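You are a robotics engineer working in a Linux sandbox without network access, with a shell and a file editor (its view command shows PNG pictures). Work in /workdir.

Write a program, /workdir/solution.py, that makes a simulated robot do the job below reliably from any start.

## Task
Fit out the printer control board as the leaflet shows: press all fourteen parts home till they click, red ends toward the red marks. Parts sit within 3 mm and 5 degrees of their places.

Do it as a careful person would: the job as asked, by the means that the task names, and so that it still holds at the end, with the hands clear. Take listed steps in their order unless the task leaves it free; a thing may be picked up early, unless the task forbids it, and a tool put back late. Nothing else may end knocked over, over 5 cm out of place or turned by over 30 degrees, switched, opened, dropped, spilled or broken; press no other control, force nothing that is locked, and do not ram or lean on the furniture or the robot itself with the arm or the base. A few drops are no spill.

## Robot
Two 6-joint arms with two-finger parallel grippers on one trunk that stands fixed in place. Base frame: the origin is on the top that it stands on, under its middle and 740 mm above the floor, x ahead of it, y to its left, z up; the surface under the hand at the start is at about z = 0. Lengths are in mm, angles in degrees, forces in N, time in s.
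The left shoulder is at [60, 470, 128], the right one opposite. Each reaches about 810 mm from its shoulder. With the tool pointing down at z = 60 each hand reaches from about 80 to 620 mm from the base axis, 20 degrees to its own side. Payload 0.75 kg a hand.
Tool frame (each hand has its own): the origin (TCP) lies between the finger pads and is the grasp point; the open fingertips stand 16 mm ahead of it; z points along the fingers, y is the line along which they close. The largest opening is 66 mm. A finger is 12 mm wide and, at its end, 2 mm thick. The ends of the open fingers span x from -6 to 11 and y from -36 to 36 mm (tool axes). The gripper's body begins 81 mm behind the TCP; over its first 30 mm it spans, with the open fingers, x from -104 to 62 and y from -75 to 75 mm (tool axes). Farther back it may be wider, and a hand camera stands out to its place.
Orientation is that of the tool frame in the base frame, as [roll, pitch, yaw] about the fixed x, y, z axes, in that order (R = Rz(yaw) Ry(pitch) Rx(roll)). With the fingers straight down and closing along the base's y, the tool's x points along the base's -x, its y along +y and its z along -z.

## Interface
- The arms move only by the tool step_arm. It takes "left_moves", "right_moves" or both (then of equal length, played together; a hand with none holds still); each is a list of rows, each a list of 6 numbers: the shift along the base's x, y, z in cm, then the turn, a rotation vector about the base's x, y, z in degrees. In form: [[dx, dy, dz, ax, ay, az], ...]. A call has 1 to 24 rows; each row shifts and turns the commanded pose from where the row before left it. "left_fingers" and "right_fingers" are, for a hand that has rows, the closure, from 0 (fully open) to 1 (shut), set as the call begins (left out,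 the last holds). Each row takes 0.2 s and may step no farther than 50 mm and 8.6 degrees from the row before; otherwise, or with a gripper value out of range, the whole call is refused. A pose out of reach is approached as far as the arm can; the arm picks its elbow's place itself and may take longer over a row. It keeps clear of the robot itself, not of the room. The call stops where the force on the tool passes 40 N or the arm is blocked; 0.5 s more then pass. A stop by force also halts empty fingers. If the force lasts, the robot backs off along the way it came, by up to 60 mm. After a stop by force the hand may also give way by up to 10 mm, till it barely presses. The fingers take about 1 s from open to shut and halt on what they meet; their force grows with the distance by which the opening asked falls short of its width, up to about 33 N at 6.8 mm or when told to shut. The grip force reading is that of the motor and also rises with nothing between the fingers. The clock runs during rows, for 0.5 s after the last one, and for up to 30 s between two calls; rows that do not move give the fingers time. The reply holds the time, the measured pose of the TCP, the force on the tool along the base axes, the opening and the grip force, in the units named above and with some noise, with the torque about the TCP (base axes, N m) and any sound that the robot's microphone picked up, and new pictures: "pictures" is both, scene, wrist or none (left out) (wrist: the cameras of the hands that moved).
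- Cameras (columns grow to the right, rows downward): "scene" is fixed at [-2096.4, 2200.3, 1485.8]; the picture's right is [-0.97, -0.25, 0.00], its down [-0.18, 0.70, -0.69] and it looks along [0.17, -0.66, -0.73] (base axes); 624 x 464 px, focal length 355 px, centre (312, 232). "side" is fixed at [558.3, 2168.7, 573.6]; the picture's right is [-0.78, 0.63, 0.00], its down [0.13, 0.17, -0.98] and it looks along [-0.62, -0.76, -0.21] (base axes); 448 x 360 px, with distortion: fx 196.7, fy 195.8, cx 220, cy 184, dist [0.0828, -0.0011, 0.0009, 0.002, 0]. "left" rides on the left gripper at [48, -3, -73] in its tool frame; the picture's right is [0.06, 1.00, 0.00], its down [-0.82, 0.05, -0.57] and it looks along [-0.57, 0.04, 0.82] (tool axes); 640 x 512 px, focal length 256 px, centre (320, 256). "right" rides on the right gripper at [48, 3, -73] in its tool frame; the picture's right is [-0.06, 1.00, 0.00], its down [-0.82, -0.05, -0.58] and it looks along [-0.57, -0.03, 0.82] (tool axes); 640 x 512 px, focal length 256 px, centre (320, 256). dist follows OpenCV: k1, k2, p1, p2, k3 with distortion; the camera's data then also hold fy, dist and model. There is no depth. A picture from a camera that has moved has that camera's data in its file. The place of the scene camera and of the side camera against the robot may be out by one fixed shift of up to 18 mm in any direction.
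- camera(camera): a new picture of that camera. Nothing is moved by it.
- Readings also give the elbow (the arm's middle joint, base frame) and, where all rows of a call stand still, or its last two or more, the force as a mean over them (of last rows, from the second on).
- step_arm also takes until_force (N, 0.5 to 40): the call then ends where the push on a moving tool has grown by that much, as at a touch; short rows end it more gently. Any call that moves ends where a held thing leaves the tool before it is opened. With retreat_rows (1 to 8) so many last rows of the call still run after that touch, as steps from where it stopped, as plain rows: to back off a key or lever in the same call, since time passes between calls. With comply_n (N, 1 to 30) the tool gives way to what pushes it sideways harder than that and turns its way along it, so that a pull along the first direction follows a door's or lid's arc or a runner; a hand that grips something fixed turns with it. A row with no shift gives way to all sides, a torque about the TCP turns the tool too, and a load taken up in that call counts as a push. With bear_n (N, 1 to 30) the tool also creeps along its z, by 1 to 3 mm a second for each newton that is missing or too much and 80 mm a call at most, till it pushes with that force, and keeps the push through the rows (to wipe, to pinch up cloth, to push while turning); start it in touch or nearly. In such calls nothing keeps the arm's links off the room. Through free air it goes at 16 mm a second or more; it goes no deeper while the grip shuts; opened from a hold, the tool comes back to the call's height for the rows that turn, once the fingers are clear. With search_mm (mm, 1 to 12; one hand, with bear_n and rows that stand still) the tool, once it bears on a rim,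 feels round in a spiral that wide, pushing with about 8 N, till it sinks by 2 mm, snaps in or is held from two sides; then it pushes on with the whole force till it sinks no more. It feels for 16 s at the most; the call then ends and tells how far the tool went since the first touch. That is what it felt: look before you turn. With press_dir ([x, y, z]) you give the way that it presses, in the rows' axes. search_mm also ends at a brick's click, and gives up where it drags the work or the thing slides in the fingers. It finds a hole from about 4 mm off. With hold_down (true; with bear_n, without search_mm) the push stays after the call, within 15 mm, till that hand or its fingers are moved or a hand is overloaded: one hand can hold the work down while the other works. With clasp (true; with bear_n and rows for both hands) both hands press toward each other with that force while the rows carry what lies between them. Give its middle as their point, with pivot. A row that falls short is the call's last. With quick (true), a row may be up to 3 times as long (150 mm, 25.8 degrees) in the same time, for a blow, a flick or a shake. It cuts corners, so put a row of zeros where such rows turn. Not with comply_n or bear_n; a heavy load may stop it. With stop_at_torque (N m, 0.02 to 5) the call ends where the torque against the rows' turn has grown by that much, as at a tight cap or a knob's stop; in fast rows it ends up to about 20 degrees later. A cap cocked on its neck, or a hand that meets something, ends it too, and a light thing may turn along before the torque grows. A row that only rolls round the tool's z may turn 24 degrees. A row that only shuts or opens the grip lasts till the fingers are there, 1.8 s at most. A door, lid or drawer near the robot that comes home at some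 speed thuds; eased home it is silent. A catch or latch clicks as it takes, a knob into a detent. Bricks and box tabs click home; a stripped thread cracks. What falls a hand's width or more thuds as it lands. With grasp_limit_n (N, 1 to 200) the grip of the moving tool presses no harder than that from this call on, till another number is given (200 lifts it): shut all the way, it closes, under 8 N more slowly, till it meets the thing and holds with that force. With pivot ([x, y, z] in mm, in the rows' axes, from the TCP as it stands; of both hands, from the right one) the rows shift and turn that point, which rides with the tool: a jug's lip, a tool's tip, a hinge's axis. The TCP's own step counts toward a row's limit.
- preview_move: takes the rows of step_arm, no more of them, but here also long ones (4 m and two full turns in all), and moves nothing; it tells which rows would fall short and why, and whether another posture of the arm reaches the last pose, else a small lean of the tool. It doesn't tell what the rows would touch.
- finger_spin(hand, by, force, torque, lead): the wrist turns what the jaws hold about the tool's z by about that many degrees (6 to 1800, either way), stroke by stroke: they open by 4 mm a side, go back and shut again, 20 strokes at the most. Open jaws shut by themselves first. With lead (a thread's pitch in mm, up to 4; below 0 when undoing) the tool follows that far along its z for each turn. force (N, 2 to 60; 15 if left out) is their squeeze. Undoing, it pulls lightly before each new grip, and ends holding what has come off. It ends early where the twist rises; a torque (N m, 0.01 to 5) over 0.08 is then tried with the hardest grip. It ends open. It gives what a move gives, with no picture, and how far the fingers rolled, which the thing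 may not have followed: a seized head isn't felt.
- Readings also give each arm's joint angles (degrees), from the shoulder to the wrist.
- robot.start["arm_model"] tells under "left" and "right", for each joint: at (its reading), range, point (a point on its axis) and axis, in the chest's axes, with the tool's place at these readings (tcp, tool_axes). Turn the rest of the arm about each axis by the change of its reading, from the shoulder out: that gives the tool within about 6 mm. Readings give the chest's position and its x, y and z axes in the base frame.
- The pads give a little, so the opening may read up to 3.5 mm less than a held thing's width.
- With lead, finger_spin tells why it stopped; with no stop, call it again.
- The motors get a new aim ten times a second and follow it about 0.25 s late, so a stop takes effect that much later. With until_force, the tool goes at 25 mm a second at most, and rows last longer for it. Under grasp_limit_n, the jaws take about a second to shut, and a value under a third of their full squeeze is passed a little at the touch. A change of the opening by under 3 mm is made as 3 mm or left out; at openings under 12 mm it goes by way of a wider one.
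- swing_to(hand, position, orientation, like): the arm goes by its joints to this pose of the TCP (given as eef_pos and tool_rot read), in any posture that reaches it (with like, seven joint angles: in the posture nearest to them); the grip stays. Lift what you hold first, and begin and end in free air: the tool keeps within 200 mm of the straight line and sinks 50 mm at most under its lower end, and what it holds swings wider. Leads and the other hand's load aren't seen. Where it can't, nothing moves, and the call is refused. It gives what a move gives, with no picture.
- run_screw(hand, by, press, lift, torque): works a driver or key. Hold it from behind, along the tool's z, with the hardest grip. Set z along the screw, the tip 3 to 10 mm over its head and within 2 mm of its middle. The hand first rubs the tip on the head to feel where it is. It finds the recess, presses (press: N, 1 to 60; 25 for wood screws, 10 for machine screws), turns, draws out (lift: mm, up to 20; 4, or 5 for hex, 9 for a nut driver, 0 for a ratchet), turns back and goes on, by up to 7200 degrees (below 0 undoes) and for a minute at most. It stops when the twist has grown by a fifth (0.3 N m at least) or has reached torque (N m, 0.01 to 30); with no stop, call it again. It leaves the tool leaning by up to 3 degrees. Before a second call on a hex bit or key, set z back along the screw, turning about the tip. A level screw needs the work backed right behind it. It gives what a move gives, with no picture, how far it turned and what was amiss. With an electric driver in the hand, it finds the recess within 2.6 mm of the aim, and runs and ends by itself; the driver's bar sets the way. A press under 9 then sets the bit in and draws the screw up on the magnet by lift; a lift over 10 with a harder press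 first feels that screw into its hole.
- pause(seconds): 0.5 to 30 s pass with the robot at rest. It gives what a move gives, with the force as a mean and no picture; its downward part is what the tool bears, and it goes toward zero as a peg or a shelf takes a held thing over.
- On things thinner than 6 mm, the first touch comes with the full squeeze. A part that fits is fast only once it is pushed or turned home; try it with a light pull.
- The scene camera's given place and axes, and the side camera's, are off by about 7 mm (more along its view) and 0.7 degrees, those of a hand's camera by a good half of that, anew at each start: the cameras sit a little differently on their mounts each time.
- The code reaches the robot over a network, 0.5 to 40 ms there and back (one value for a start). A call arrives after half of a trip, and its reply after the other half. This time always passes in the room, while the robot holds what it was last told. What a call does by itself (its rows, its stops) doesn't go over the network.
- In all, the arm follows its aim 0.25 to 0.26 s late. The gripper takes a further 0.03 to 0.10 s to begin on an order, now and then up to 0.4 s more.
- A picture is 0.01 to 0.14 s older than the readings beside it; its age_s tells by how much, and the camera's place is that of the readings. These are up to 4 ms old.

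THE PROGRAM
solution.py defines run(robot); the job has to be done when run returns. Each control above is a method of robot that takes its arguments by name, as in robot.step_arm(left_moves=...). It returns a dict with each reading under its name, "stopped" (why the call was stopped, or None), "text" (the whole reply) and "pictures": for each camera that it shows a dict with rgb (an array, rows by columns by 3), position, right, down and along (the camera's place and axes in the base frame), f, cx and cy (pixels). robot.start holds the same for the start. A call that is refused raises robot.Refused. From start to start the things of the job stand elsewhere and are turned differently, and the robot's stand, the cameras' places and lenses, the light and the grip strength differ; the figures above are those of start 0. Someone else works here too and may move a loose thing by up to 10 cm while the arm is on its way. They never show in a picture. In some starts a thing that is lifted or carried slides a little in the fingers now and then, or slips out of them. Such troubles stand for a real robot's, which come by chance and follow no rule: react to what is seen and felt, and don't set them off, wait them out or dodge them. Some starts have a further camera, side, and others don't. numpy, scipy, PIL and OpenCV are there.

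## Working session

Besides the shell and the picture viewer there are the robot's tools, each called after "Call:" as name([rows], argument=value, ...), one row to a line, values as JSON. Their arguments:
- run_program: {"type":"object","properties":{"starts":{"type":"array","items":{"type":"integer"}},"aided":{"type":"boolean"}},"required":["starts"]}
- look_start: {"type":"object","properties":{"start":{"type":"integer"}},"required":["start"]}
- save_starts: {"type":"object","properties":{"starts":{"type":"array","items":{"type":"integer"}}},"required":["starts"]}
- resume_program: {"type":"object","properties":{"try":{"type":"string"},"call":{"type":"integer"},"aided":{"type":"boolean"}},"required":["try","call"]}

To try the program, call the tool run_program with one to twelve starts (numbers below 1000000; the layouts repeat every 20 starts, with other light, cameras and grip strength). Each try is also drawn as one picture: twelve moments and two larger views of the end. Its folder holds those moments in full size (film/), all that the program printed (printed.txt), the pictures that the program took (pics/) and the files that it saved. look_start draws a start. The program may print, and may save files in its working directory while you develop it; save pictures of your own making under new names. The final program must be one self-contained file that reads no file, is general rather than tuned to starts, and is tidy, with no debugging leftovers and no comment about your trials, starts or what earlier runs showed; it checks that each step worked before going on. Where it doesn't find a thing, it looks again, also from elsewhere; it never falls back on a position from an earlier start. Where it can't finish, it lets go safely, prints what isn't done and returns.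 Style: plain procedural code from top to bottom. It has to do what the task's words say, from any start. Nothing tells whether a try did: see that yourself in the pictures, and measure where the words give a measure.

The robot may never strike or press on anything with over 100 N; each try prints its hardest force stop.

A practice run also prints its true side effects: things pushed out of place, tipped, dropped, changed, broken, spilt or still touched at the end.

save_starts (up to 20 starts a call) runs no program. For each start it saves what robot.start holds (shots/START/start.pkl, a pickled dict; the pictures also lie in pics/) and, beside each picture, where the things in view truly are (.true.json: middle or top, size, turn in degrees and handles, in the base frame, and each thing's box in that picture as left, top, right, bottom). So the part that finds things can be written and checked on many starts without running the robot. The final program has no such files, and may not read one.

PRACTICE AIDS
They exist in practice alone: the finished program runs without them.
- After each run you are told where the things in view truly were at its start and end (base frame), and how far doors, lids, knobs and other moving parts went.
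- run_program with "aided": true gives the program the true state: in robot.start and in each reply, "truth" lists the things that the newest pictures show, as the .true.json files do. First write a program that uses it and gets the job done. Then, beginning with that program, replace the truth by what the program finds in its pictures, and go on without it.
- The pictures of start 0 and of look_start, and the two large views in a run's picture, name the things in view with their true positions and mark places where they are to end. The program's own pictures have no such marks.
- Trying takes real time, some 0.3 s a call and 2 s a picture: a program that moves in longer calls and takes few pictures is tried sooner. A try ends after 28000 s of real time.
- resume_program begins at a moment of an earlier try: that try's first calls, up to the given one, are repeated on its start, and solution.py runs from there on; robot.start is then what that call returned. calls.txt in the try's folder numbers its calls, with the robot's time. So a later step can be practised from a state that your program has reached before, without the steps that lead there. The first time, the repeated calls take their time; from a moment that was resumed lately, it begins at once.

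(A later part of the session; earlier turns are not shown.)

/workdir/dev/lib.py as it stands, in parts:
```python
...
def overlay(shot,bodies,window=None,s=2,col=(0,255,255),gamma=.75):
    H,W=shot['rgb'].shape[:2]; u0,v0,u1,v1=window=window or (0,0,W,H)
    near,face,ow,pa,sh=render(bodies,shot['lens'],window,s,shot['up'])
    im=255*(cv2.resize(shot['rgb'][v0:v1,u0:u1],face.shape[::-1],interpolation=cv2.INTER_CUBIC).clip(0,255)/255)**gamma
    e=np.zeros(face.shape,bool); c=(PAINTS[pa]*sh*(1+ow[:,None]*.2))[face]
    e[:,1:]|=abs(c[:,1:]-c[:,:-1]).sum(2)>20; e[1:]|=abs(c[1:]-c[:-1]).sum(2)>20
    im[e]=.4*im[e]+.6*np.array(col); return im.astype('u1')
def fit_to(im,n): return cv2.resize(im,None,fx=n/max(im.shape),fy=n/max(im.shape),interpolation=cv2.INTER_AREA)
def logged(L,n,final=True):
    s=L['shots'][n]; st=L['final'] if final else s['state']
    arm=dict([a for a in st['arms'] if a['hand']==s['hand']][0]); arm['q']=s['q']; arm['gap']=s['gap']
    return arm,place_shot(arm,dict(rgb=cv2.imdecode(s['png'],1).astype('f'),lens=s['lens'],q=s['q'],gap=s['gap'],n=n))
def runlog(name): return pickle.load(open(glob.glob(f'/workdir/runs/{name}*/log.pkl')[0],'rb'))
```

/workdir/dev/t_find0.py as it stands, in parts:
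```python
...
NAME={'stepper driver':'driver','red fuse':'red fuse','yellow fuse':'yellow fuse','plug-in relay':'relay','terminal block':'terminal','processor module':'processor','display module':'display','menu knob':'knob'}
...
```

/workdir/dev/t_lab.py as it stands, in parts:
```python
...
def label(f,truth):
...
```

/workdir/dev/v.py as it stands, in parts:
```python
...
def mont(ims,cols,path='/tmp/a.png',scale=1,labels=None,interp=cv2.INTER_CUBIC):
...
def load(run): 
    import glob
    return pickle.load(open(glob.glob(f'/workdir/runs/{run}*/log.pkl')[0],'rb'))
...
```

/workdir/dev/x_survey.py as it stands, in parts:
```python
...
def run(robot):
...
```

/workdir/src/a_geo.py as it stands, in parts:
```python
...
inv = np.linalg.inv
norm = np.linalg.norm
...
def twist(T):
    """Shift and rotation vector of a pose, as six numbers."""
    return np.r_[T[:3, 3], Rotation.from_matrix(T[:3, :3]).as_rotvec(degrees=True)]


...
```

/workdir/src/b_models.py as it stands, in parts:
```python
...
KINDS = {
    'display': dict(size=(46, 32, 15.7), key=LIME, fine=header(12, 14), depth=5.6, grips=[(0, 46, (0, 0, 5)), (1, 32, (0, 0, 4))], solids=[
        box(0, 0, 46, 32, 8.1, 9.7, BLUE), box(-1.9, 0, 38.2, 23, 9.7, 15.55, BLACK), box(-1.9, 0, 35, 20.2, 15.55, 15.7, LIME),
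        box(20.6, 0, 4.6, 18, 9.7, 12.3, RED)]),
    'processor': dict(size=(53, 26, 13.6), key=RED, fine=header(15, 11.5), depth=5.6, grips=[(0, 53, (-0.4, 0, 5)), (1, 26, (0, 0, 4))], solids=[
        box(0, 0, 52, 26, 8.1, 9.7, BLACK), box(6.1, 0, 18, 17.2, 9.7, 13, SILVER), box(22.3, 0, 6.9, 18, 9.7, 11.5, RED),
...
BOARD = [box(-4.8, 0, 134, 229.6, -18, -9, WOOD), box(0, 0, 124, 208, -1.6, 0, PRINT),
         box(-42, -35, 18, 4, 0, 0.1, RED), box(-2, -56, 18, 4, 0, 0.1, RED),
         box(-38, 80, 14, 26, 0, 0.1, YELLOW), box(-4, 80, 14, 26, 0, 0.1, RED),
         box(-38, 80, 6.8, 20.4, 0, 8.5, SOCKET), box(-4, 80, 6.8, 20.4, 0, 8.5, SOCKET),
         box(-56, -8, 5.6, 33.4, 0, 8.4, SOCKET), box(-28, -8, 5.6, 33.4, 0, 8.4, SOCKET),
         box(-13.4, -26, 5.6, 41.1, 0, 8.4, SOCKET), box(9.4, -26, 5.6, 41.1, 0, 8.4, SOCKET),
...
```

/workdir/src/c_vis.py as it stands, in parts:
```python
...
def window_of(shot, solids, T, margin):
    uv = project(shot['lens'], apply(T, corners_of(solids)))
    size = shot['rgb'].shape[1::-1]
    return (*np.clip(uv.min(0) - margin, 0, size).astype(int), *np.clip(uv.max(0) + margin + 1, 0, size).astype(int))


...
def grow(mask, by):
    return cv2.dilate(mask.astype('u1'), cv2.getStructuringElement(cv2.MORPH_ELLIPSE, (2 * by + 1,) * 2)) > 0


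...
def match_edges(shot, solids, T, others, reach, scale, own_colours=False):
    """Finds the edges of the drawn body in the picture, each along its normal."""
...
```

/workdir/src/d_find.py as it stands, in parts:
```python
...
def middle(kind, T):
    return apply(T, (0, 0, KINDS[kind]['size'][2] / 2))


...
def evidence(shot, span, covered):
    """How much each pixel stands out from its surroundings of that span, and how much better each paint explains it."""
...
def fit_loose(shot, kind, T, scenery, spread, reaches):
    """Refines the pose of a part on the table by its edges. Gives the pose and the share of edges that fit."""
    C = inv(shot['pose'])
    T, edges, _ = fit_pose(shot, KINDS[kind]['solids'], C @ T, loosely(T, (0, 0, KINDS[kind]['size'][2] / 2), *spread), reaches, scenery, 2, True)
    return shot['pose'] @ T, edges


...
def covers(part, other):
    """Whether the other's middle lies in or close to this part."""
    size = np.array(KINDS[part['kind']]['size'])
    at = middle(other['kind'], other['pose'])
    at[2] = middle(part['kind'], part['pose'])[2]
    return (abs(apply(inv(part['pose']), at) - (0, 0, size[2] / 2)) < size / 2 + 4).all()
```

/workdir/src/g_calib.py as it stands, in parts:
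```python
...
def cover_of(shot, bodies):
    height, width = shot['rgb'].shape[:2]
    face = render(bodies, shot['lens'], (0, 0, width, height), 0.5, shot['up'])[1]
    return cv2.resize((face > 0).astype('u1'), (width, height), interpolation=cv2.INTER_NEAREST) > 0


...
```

View /tmp/a.png

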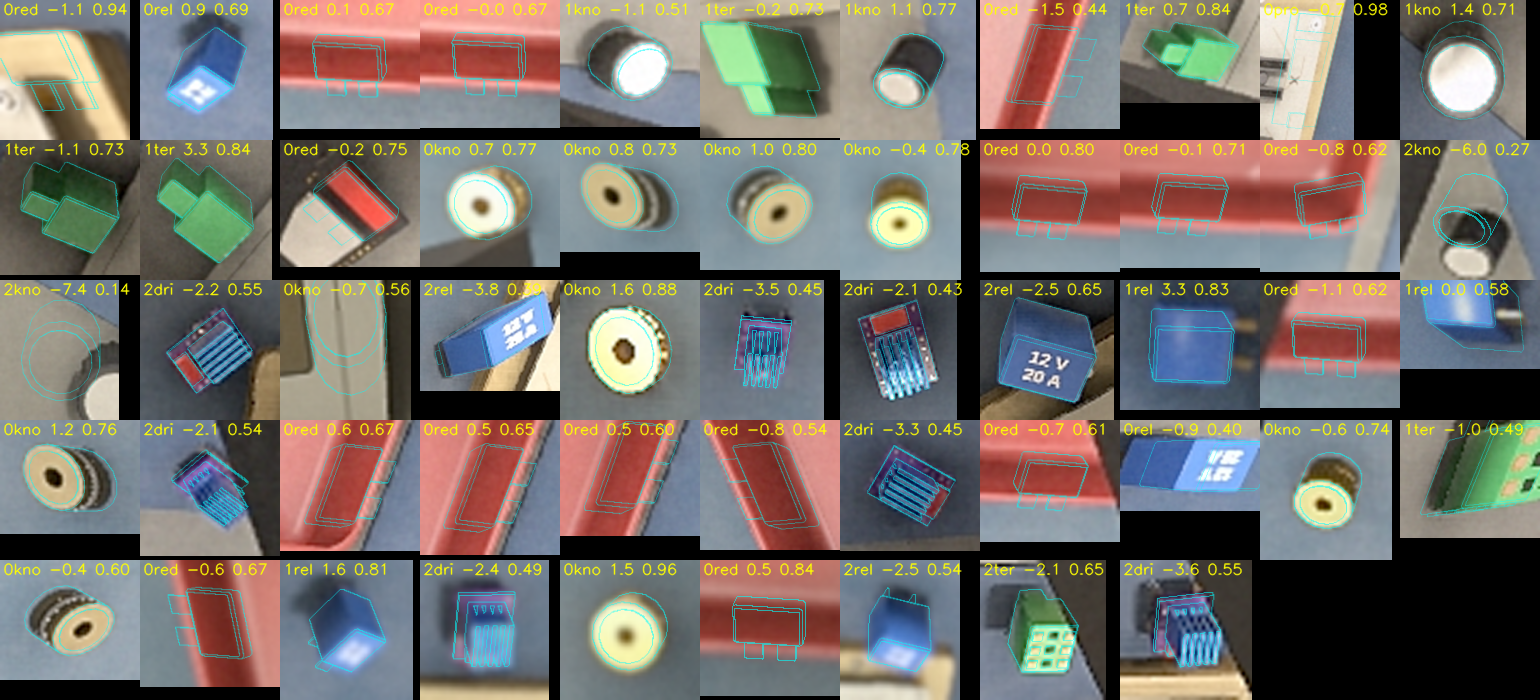

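```bash
cd /workdir && cat > dev/t_feat2.py <<'E'
from t_lab import *
import multiprocessing as mp
cv2.setNumThreads(1)
def slopes(im):
    g=np.log(np.maximum(im,0)+25); return np.dstack([cv2.Sobel(g,-1,1,0),cv2.Sobel(g,-1,0,1)])/8
def one(run):
    L=runlog(run[5:]); B=L['final']['board']; out=[]
    for r in R:
        if r['run']!=run: continue
        arm,s=logged(L,r['n']); C=inv(s['pose']); sc=[(BOARD,C@B)]; pixels=256/(s['pose'][2,3])
        strange,full=evidence(s,75*pixels,s['hidden']|grow(cover_of(s,sc),2))
        r['truth']=[t for t in L['shots'][r['n']]['truth'] if t['name'] in NAME]; F=[]
        for f in r['found']:
            if f['edges']*8+f['mean']*.7<4.5 or f['whole']<.6: continue
            so=KINDS[f['kind']]['solids']; m=match_edges(s,so,C@f['pose'],sc,3,2,True)
            if m is None: continue
            u0,v0,u1,v1=window_of(s,so,C@f['pose'],9); px=f['pixels']
            a=slopes(cv2.GaussianBlur(m['real'],(0,0),.5)); b=slopes(m['drawn']); ins=m['inside']; hid=grow(s['hidden'][v0:v1,u0:u1],1)
            for c in (.06,.12):
                rho=lambda x:(x**2).sum(2)/((x**2).sum(2)+c*c)
                g=((rho(a)-rho(a-b))*ins).sum(); f[f'gain{c}']=g/px; f[f'share{c}']=g/((rho(a)*grow(ins,5)*~hid).sum()+1); f[f'in{c}']=g/((rho(a)*ins).sum()+1)
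            ring=grow(ins,int(3*px)+1)&~ins&~hid
            f['spill']=np.maximum(full[v0:v1,u0:u1,KINDS[f['kind']]['key']],0)[ring].sum()/(ring.sum()+1)
            f['lab'],f['ti']=label(f,r['truth']); f.pop('r')
            if f['kind']=='knob' and f['lab']: f['lab']=2 if norm(middle('knob',f['pose'])[:2]-r['truth'][f['ti']]['centre'][:2])<11 and f['edges']>.4 else 1
            F.append(f)
        out.append(dict(r,found=F))
    return out
if __name__=='__main__':
    with mp.Pool(2) as p: R=sum(p.map(one,sorted(glob.glob('runs/013*')),1),[])
    pickle.dump(R,open('/tmp/feat2.pkl','wb'))
E
time ./py dev/t_feat2.py; cat > dev/t_lr.py <<'E'
from lib import *
from scipy.optimize import minimize
R=pickle.load(open('/tmp/feat2.pkl','rb')); Ls={}
def shot_of(r):
    if r['run'] not in Ls: Ls[r['run']]=runlog(r['run'][5:])
    return logged(Ls[r['run']],r['n'])[1]
F=[f for r in R for f in r['found']]
for f in F: f['one']=1; f['lp']=np.log(f['pixels']); f['ls']=np.log(max(f['score'],50)); f['lg']=np.log(max(f['gain0.12'],5)); f['lg6']=np.log(max(f['gain0.06'],5))
def fit(cols,F):
    y=np.array([f['lab']==2 for f in F])*1.; A=np.array([[f[c] for c in cols] for f in F]); w=minimize(lambda w:(np.logaddexp(0,A@w)-y*(A@w)).sum()+.01*w[1:]@w[1:],np.zeros(len(cols)),jac=lambda w:A.T@(1/(1+np.exp(-A@w))-y)+.02*np.r_[0,w[1:]]); return w.x,round(w.fun)
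def greedy(fit,F,cols,n):
    names=['edges','mean','halo','fill','whole','lp','ls','lg','lg6','share0.06','share0.12','in0.06','in0.12','spill','extra','clutter']
    for k in range(n):
        c=min(names,key=lambda c:fit(cols+[c],F)[1]); cols=cols+[c]; print(cols,*fit(cols,F))
# accept/reject: drop wrong-pose hypotheses and things that sit on a true part
from t_find0 import NAME
A=[f for r in R for f in r['found'] if f['lab']==2 or not any(norm(middle(f['kind'],f['pose'])[:2]-t['centre'][:2])<25 for t in r['truth'])]
G=[g for r in R for t in r['truth'] for g in [[f for f in r['found'] if norm(middle(f['kind'],f['pose'])[:2]-t['centre'][:2])<17]] if len({f['lab']==2 for f in g})==2]
def cfit(cols,G):
    D=[(np.array([[f[c] for c in cols] for f in g]),np.array([f['lab']==2 for f in g])) for g in G]
    from scipy.special import logsumexp as lse
    def cost(w):
        t=0;gr=.02*w
        for a,y in D:
            z=a@w; p=np.exp(z-z.max()); t+=np.log(p.sum())-np.log(p[y].sum()+1e-200); gr=gr+p@a/p.sum()-p[y]@a[y]/(p[y].sum()+1e-200)
        return t+.01*w@w,gr
    w=minimize(cost,np.zeros(len(cols)),jac=True); return w.x,round(w.fun,1),sum(not y[np.argmax(a@w.x)] for a,y in D),len(D)
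if __name__=='__main__':
    greedy(fit,A,['one'],6); greedy(cfit,G,[],5)
E
./py dev/t_lr.py
```

```text
['one', 'lg'] [-6.66  1.78] 565
['one', 'lg', 'mean'] [-9.69  1.85  0.64] 457
['one', 'lg', 'mean', 'spill'] [-8.4   1.4   1.15 -2.32] 294
['one', 'lg', 'mean', 'spill', 'lp'] [-9.21  1.4   1.3  -2.52  3.58] 259
['one', 'lg', 'mean', 'spill', 'lp', 'in0.06'] [-6.32  0.22  1.52 -2.78  4.01 10.49] 228
['one', 'lg', 'mean', 'spill', 'lp', 'in0.06', 'clutter'] [-7.7   0.16  1.64 -3.13  4.91 11.53 15.11] 215
['lg'] [3.94] 119.8 39 366
['lg', 'ls'] [ 3.05 10.65] 54.9 6 366
['lg', 'ls', 'edges'] [ 0.41 10.23 12.17] 41.4 4 366
['lg', 'ls', 'edges', 'extra'] [ 0.12 10.61 13.15 -0.16] 39.3 5 366
['lg', 'ls', 'edges', 'extra', 'mean'] [ 0.08  6.42 12.3  -0.21  1.4 ] 36.7 5 366
real	0m17.684s
user	0m32.151s
sys	0m0.387s
```

```bash
cd /workdir && cat > dev/t_lr2.py <<'E'
from t_lr import *
for cols in (['ls','edges'],['ls','in0.06'],['ls','edges','in0.06'],['ls','edges','spill']): print(cols,*cfit(cols,G))
for cols in (['one','mean','spill','lp','edges'],['one','mean','spill','lp','in0.06'],['one','mean','spill','lp','in0.06','edges'],['one','mean','spill','lp','share0.06']): print(cols,*fit(cols,A))
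cols=['one','mean','spill','lp','in0.06','edges']; w=fit(cols,A)[0]
ims=[];lab=[];stat=[]
for r in R:
    kept=[]
    for f in sorted(r['found'],key=lambda f:-f['ls']-1.25*f['edges']):
        f['q']=np.dot(w,[f[c] for c in cols])
        if f['q']>-4 and not any(covers(o,f) or covers(f,o) for o in kept): kept.append(f)
    for f in kept:
        stat.append((f['lab'],f['q'],r['close']))
        if (f['lab']!=2 and f['q']>-1.5) or (f['lab']==2 and f['q']<-1):
            s=shot_of(r); b=(KINDS[f['kind']]['solids'],inv(s['pose'])@f['pose']); ims.append(fit_to(overlay(s,[b],window_of(s,*b,8),4),140)); lab.append(f"{f['lab']}{f['kind'][:3]}{'C' if r['close'] else ''} {f['q']:.1f} {f['edges']:.2f}")
    if r['close']:
        t=r['target']
        if not any(f['lab']==2 and norm(middle(f['kind'],f['pose'])[:2]-t['centre'][:2])<14 for f in kept): print('missed',r['run'],r['n'],t['name'],t['tilt'])
S=np.array(stat)
for c in (1,0): print(c,[np.histogram(S[(S[:,0]==l)&(S[:,2]==c),1],[-99,-3,-2,-1,0,1,2,3,99])[0] for l in (2,1,0)])
mont(ims[:66],11,labels=lab)
E
./py dev/t_lr2.py
```

```text
['ls', 'edges'] [10.34 14.08] 41.8 5 366
['ls', 'in0.06'] [ 9.76 27.39] 66.0 7 366
['ls', 'edges', 'in0.06'] [10.32 13.46  1.45] 41.8 4 366
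['ls', 'edges', 'spill'] [10.35 13.46 -1.2 ] 41.2 4 366
['one', 'mean', 'spill', 'lp', 'edges'] [-10.28   1.47  -2.38   4.33   8.29] 243
['one', 'mean', 'spill', 'lp', 'in0.06'] [-5.76  1.55 -2.83  4.08 12.08] 229
['one', 'mean', 'spill', 'lp', 'in0.06', 'edges'] [-7.8   1.52 -2.6   4.37  7.8   3.84] 219
['one', 'mean', 'spill', 'lp', 'share0.06'] [-5.63  1.52 -2.83  4.23 18.42] 231
missed runs/013_start101 38 terminal block 90
missed runs/013_start126 36 processor module 0
missed runs/013_start126 42 terminal block 0
missed runs/013_start176 43 processor module 0
1 [array([  0,   0,   0,   1,   0,   0,   2, 119]), array([0, 0, 1, 0, 0, 0, 1, 1]), array([12,  6, 13,  3,  3,  0,  0,  0])]
0 [array([  0,   1,   3,   7,  11,  19,  37, 189]), array([2, 0, 0, 1, 0, 1, 1, 5]), array([65, 46, 25, 12, 11,  1,  2,  8])]
```

View /tmp/a.png

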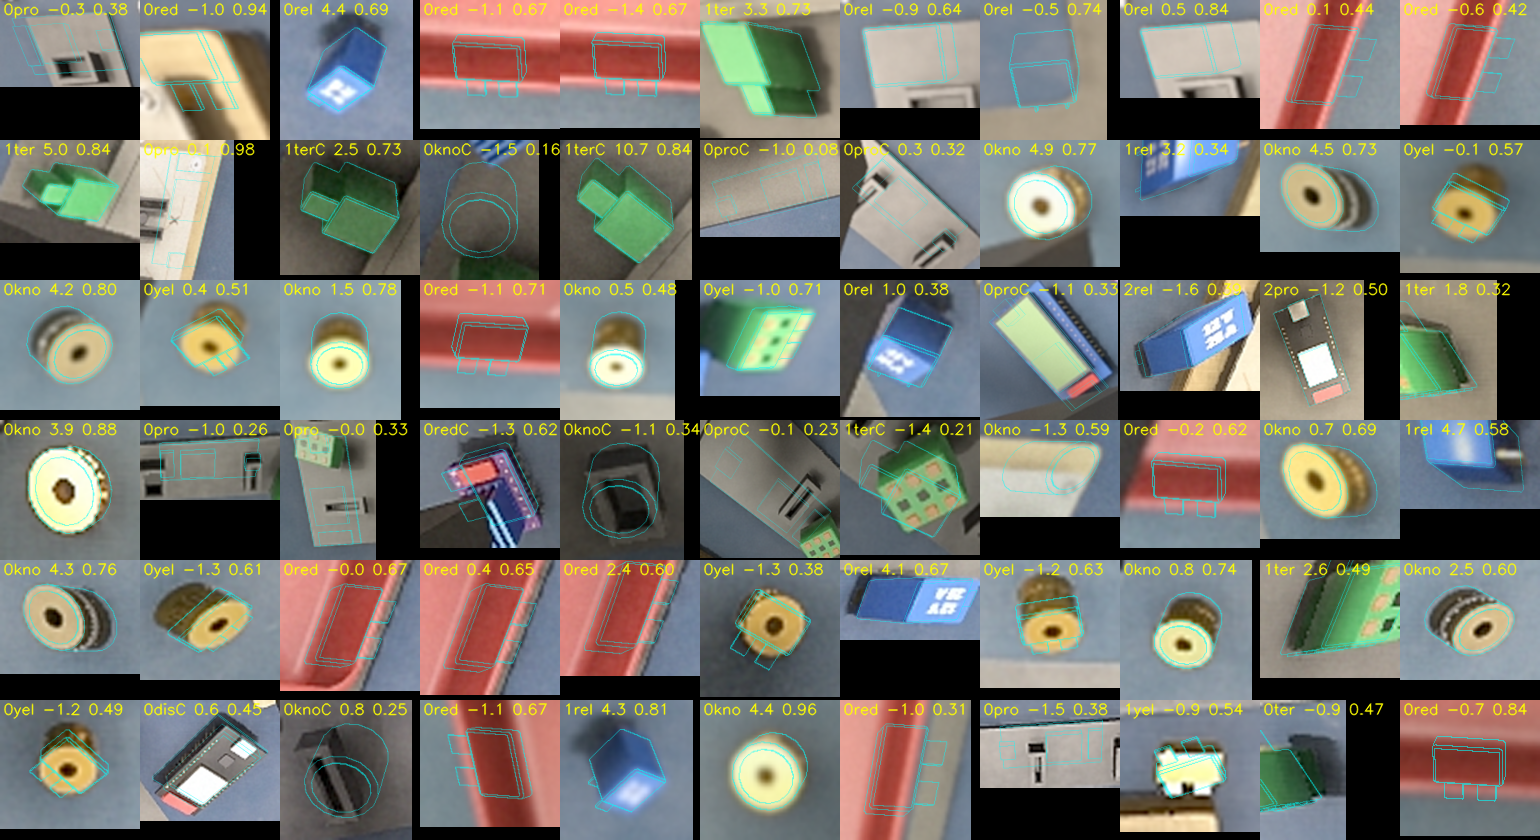

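```bash
cd /workdir && cat > dev/t1.py <<'E'
from t_lr import *
for run in sorted({r['run'] for r in R}):
    L=runlog(run[5:]); B=L['final']['board']; out=[]
    for r in R:
        if r['run']!=run or not r['close']: continue
        t=r['target']; c=[f for f in r['found'] if f['lab']==2 and norm(middle(f['kind'],f['pose'])[:2]-t['centre'][:2])<14]
        if not c: continue
        f=max(c,key=lambda f:f['ls']+1.25*f['edges']); arm,s=logged(L,r['n']); T=f['pose']
        for k in range(2): T,e=fit_loose(s,f['kind'],T,[(BOARD,inv(s['pose'])@B)],((5,5,8),(.5,.5,10)),(3,2,2))
        d=middle(f['kind'],T)-t['centre']-(0,0,B[2,3]-20)
        out.append(f"{arm['hand'][0]}{f['kind'][:3]}{t['centre'][0]:.0f},{t['centre'][1]:.0f}:[{d[0]:.0f},{d[1]:.0f},{d[2]:.1f}]")
    print(run,twist(B)[:3],[a['zero'] for a in L['final']['arms']],[twist(a['tool'])[:3] for a in L['final']['arms']],'\n ',' '.join(out))
E
./py dev/t1.py
```

```text
runs/013_start101 [350.1   47.71  19.89] [array([ 0.11, -0.46,  0.51, -0.23, -1.93, -0.77]), array([-1.4 , -0.42, -0.2 ,  3.02, -0.22,  2.31])] [array([-0.07,  0.07,  0.66]), array([0.04, 0.5 , 0.15])] 
  lrel383,254:[4,-1,2.4] lrel293,221:[6,0,1.4] lkno181,176:[3,-0,2.7] ldri111,170:[6,0,-2.9] ldri486,97:[6,-0,-0.8] ldis243,58:[5,-0,0.4] lred155,57:[4,-1,5.6] lter505,46:[7,-0,0.9] ldri130,17:[5,-0,2.1] rdri451,-3:[5,-1,1.1] rter472,-55:[5,-0,5.1] rpro162,-59:[3,2,-0.4] ryel483,-96:[5,-1,5.3] rter282,-204:[4,0,5.0]
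runs/013_start119 [ 345.66 -151.05   18.74] [array([-1.09,  0.56, -0.44,  3.21, -0.18,  0.06]), array([ 1.32,  0.35, -0.21, -2.43, -0.66, -3.67])] [array([-0.2 , -0.17,  0.53]), array([ 0.25, -0.02,  0.86])] 
  lpro541,103:[0,2,-1.3] ldri370,76:[1,1,1.4] ldis318,67:[2,2,-0.0] lter378,13:[1,2,1.7] rdri269,-2:[-2,1,2.2] rrel363,-11:[-1,1,4.8] rdri428,-25:[-0,2,-0.7] rter202,-92:[-0,1,1.8] ryel77,-165:[0,0,3.4] rrel446,-188:[1,2,2.1] rdri156,-194:[1,0,1.1] rred480,-232:[2,1,3.2] rter455,-278:[2,2,1.4] rkno263,-404:[3,1,0.2]
runs/013_start126 [292.85  -1.11  19.81] [array([ 1.34, -0.62,  0.18, -2.51,  2.02,  0.97]), array([ 0.61, -0.05,  0.16, -0.76, -0.67, -1.42])] [array([ 0.25, -0.13,  0.73]), array([-0.3 , -0.22,  0.74])] 
  lrel482,248:[-4,3,1.8] ldri225,211:[-4,1,-0.6] ldri169,205:[-3,1,-1.3] lyel337,176:[-4,2,2.5] ldri212,137:[-3,1,-1.4] ldri367,127:[-4,2,3.1] lrel322,126:[-2,1,4.2] ldis140,27:[-2,0,-0.3] rter380,-2:[-2,1,0.5] rkno418,-117:[-1,1,-0.3] rter69,-130:[-2,1,1.4] rred122,-135:[-1,-0,2.0] rter212,-173:[-1,0,1.1]
runs/013_start148 [345.96   1.46  17.74] [array([0.03, 0.09, 0.63, 1.97, 0.14, 2.37]), array([-0.16, -0.11,  0.28,  2.17, -1.86, -5.24])] [array([-0.4 ,  0.05,  0.42]), array([ 0.1 , -0.08,  0.79])] 
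  lpro427,233:[-1,5,-2.1] ldri516,231:[-1,6,2.3] ldri373,190:[-2,4,4.5] lrel165,182:[-2,1,4.1] lrel339,136:[-1,9,5.2] ldri248,86:[0,2,2.1] ldri439,28:[1,5,0.3] lkno192,5:[1,2,3.3] rdis244,-62:[1,3,1.1] ryel102,-111:[2,2,3.0] rter142,-117:[2,2,1.0] rter463,-119:[2,6,0.6] rred91,-202:[3,2,4.8] rter311,-289:[3,4,1.1]
runs/013_start153 [ 343.28 -154.84   19.45] [array([ 0.35, -0.32,  0.24, -1.75,  0.18,  1.38]), array([ 0.14, -0.61,  0.68, -1.07,  0.19, -2.42])] [array([0.05, 0.01, 0.92]), array([-0.13, -0.07,  0.75])] 
  ldri459,169:[-1,-2,0.6] lrel476,80:[-1,-3,4.8] ldri205,22:[-2,-2,1.8] lkno250,18:[-1,-3,1.9] rdis374,-11:[-1,-2,-1.1] rpro449,-15:[-1,-2,-0.4] rdri199,-80:[-1,-2,-1.2] rdri433,-87:[-1,-2,-0.4] ryel483,-135:[-1,-2,3.1] rter144,-149:[-1,-3,1.0] rter169,-216:[-2,-3,0.8] rred231,-251:[-3,-2,3.3] rrel338,-286:[-3,-2,1.8] rter336,-419:[-2,-1,4.0]
runs/013_start176 [339.03 -51.81  17.48] [array([-0.78,  1.15,  0.11,  3.69,  2.71, -0.46]), array([ 0.81,  0.41, -0.38, -1.42,  1.31,  1.  ])] [array([-0.2 , -0.16,  0.81]), array([ 0.01, -0.04,  0.67])] 
  lrel424,182:[-7,2,0.6] ldri504,180:[-6,3,2.7] lkno286,136:[-7,1,3.8] lrel389,94:[-7,2,5.1] ldri319,79:[-7,0,0.4] lter465,45:[-7,3,2.5] ldri251,25:[-7,-1,4.7] rter201,-3:[-6,-1,1.0] rred162,-7:[-6,-0,1.6] rdri134,-86:[-5,-1,0.1] rter204,-159:[-5,0,1.5] rdis442,-161:[-5,1,0.2] ryel281,-180:[-5,0,3.0]
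```

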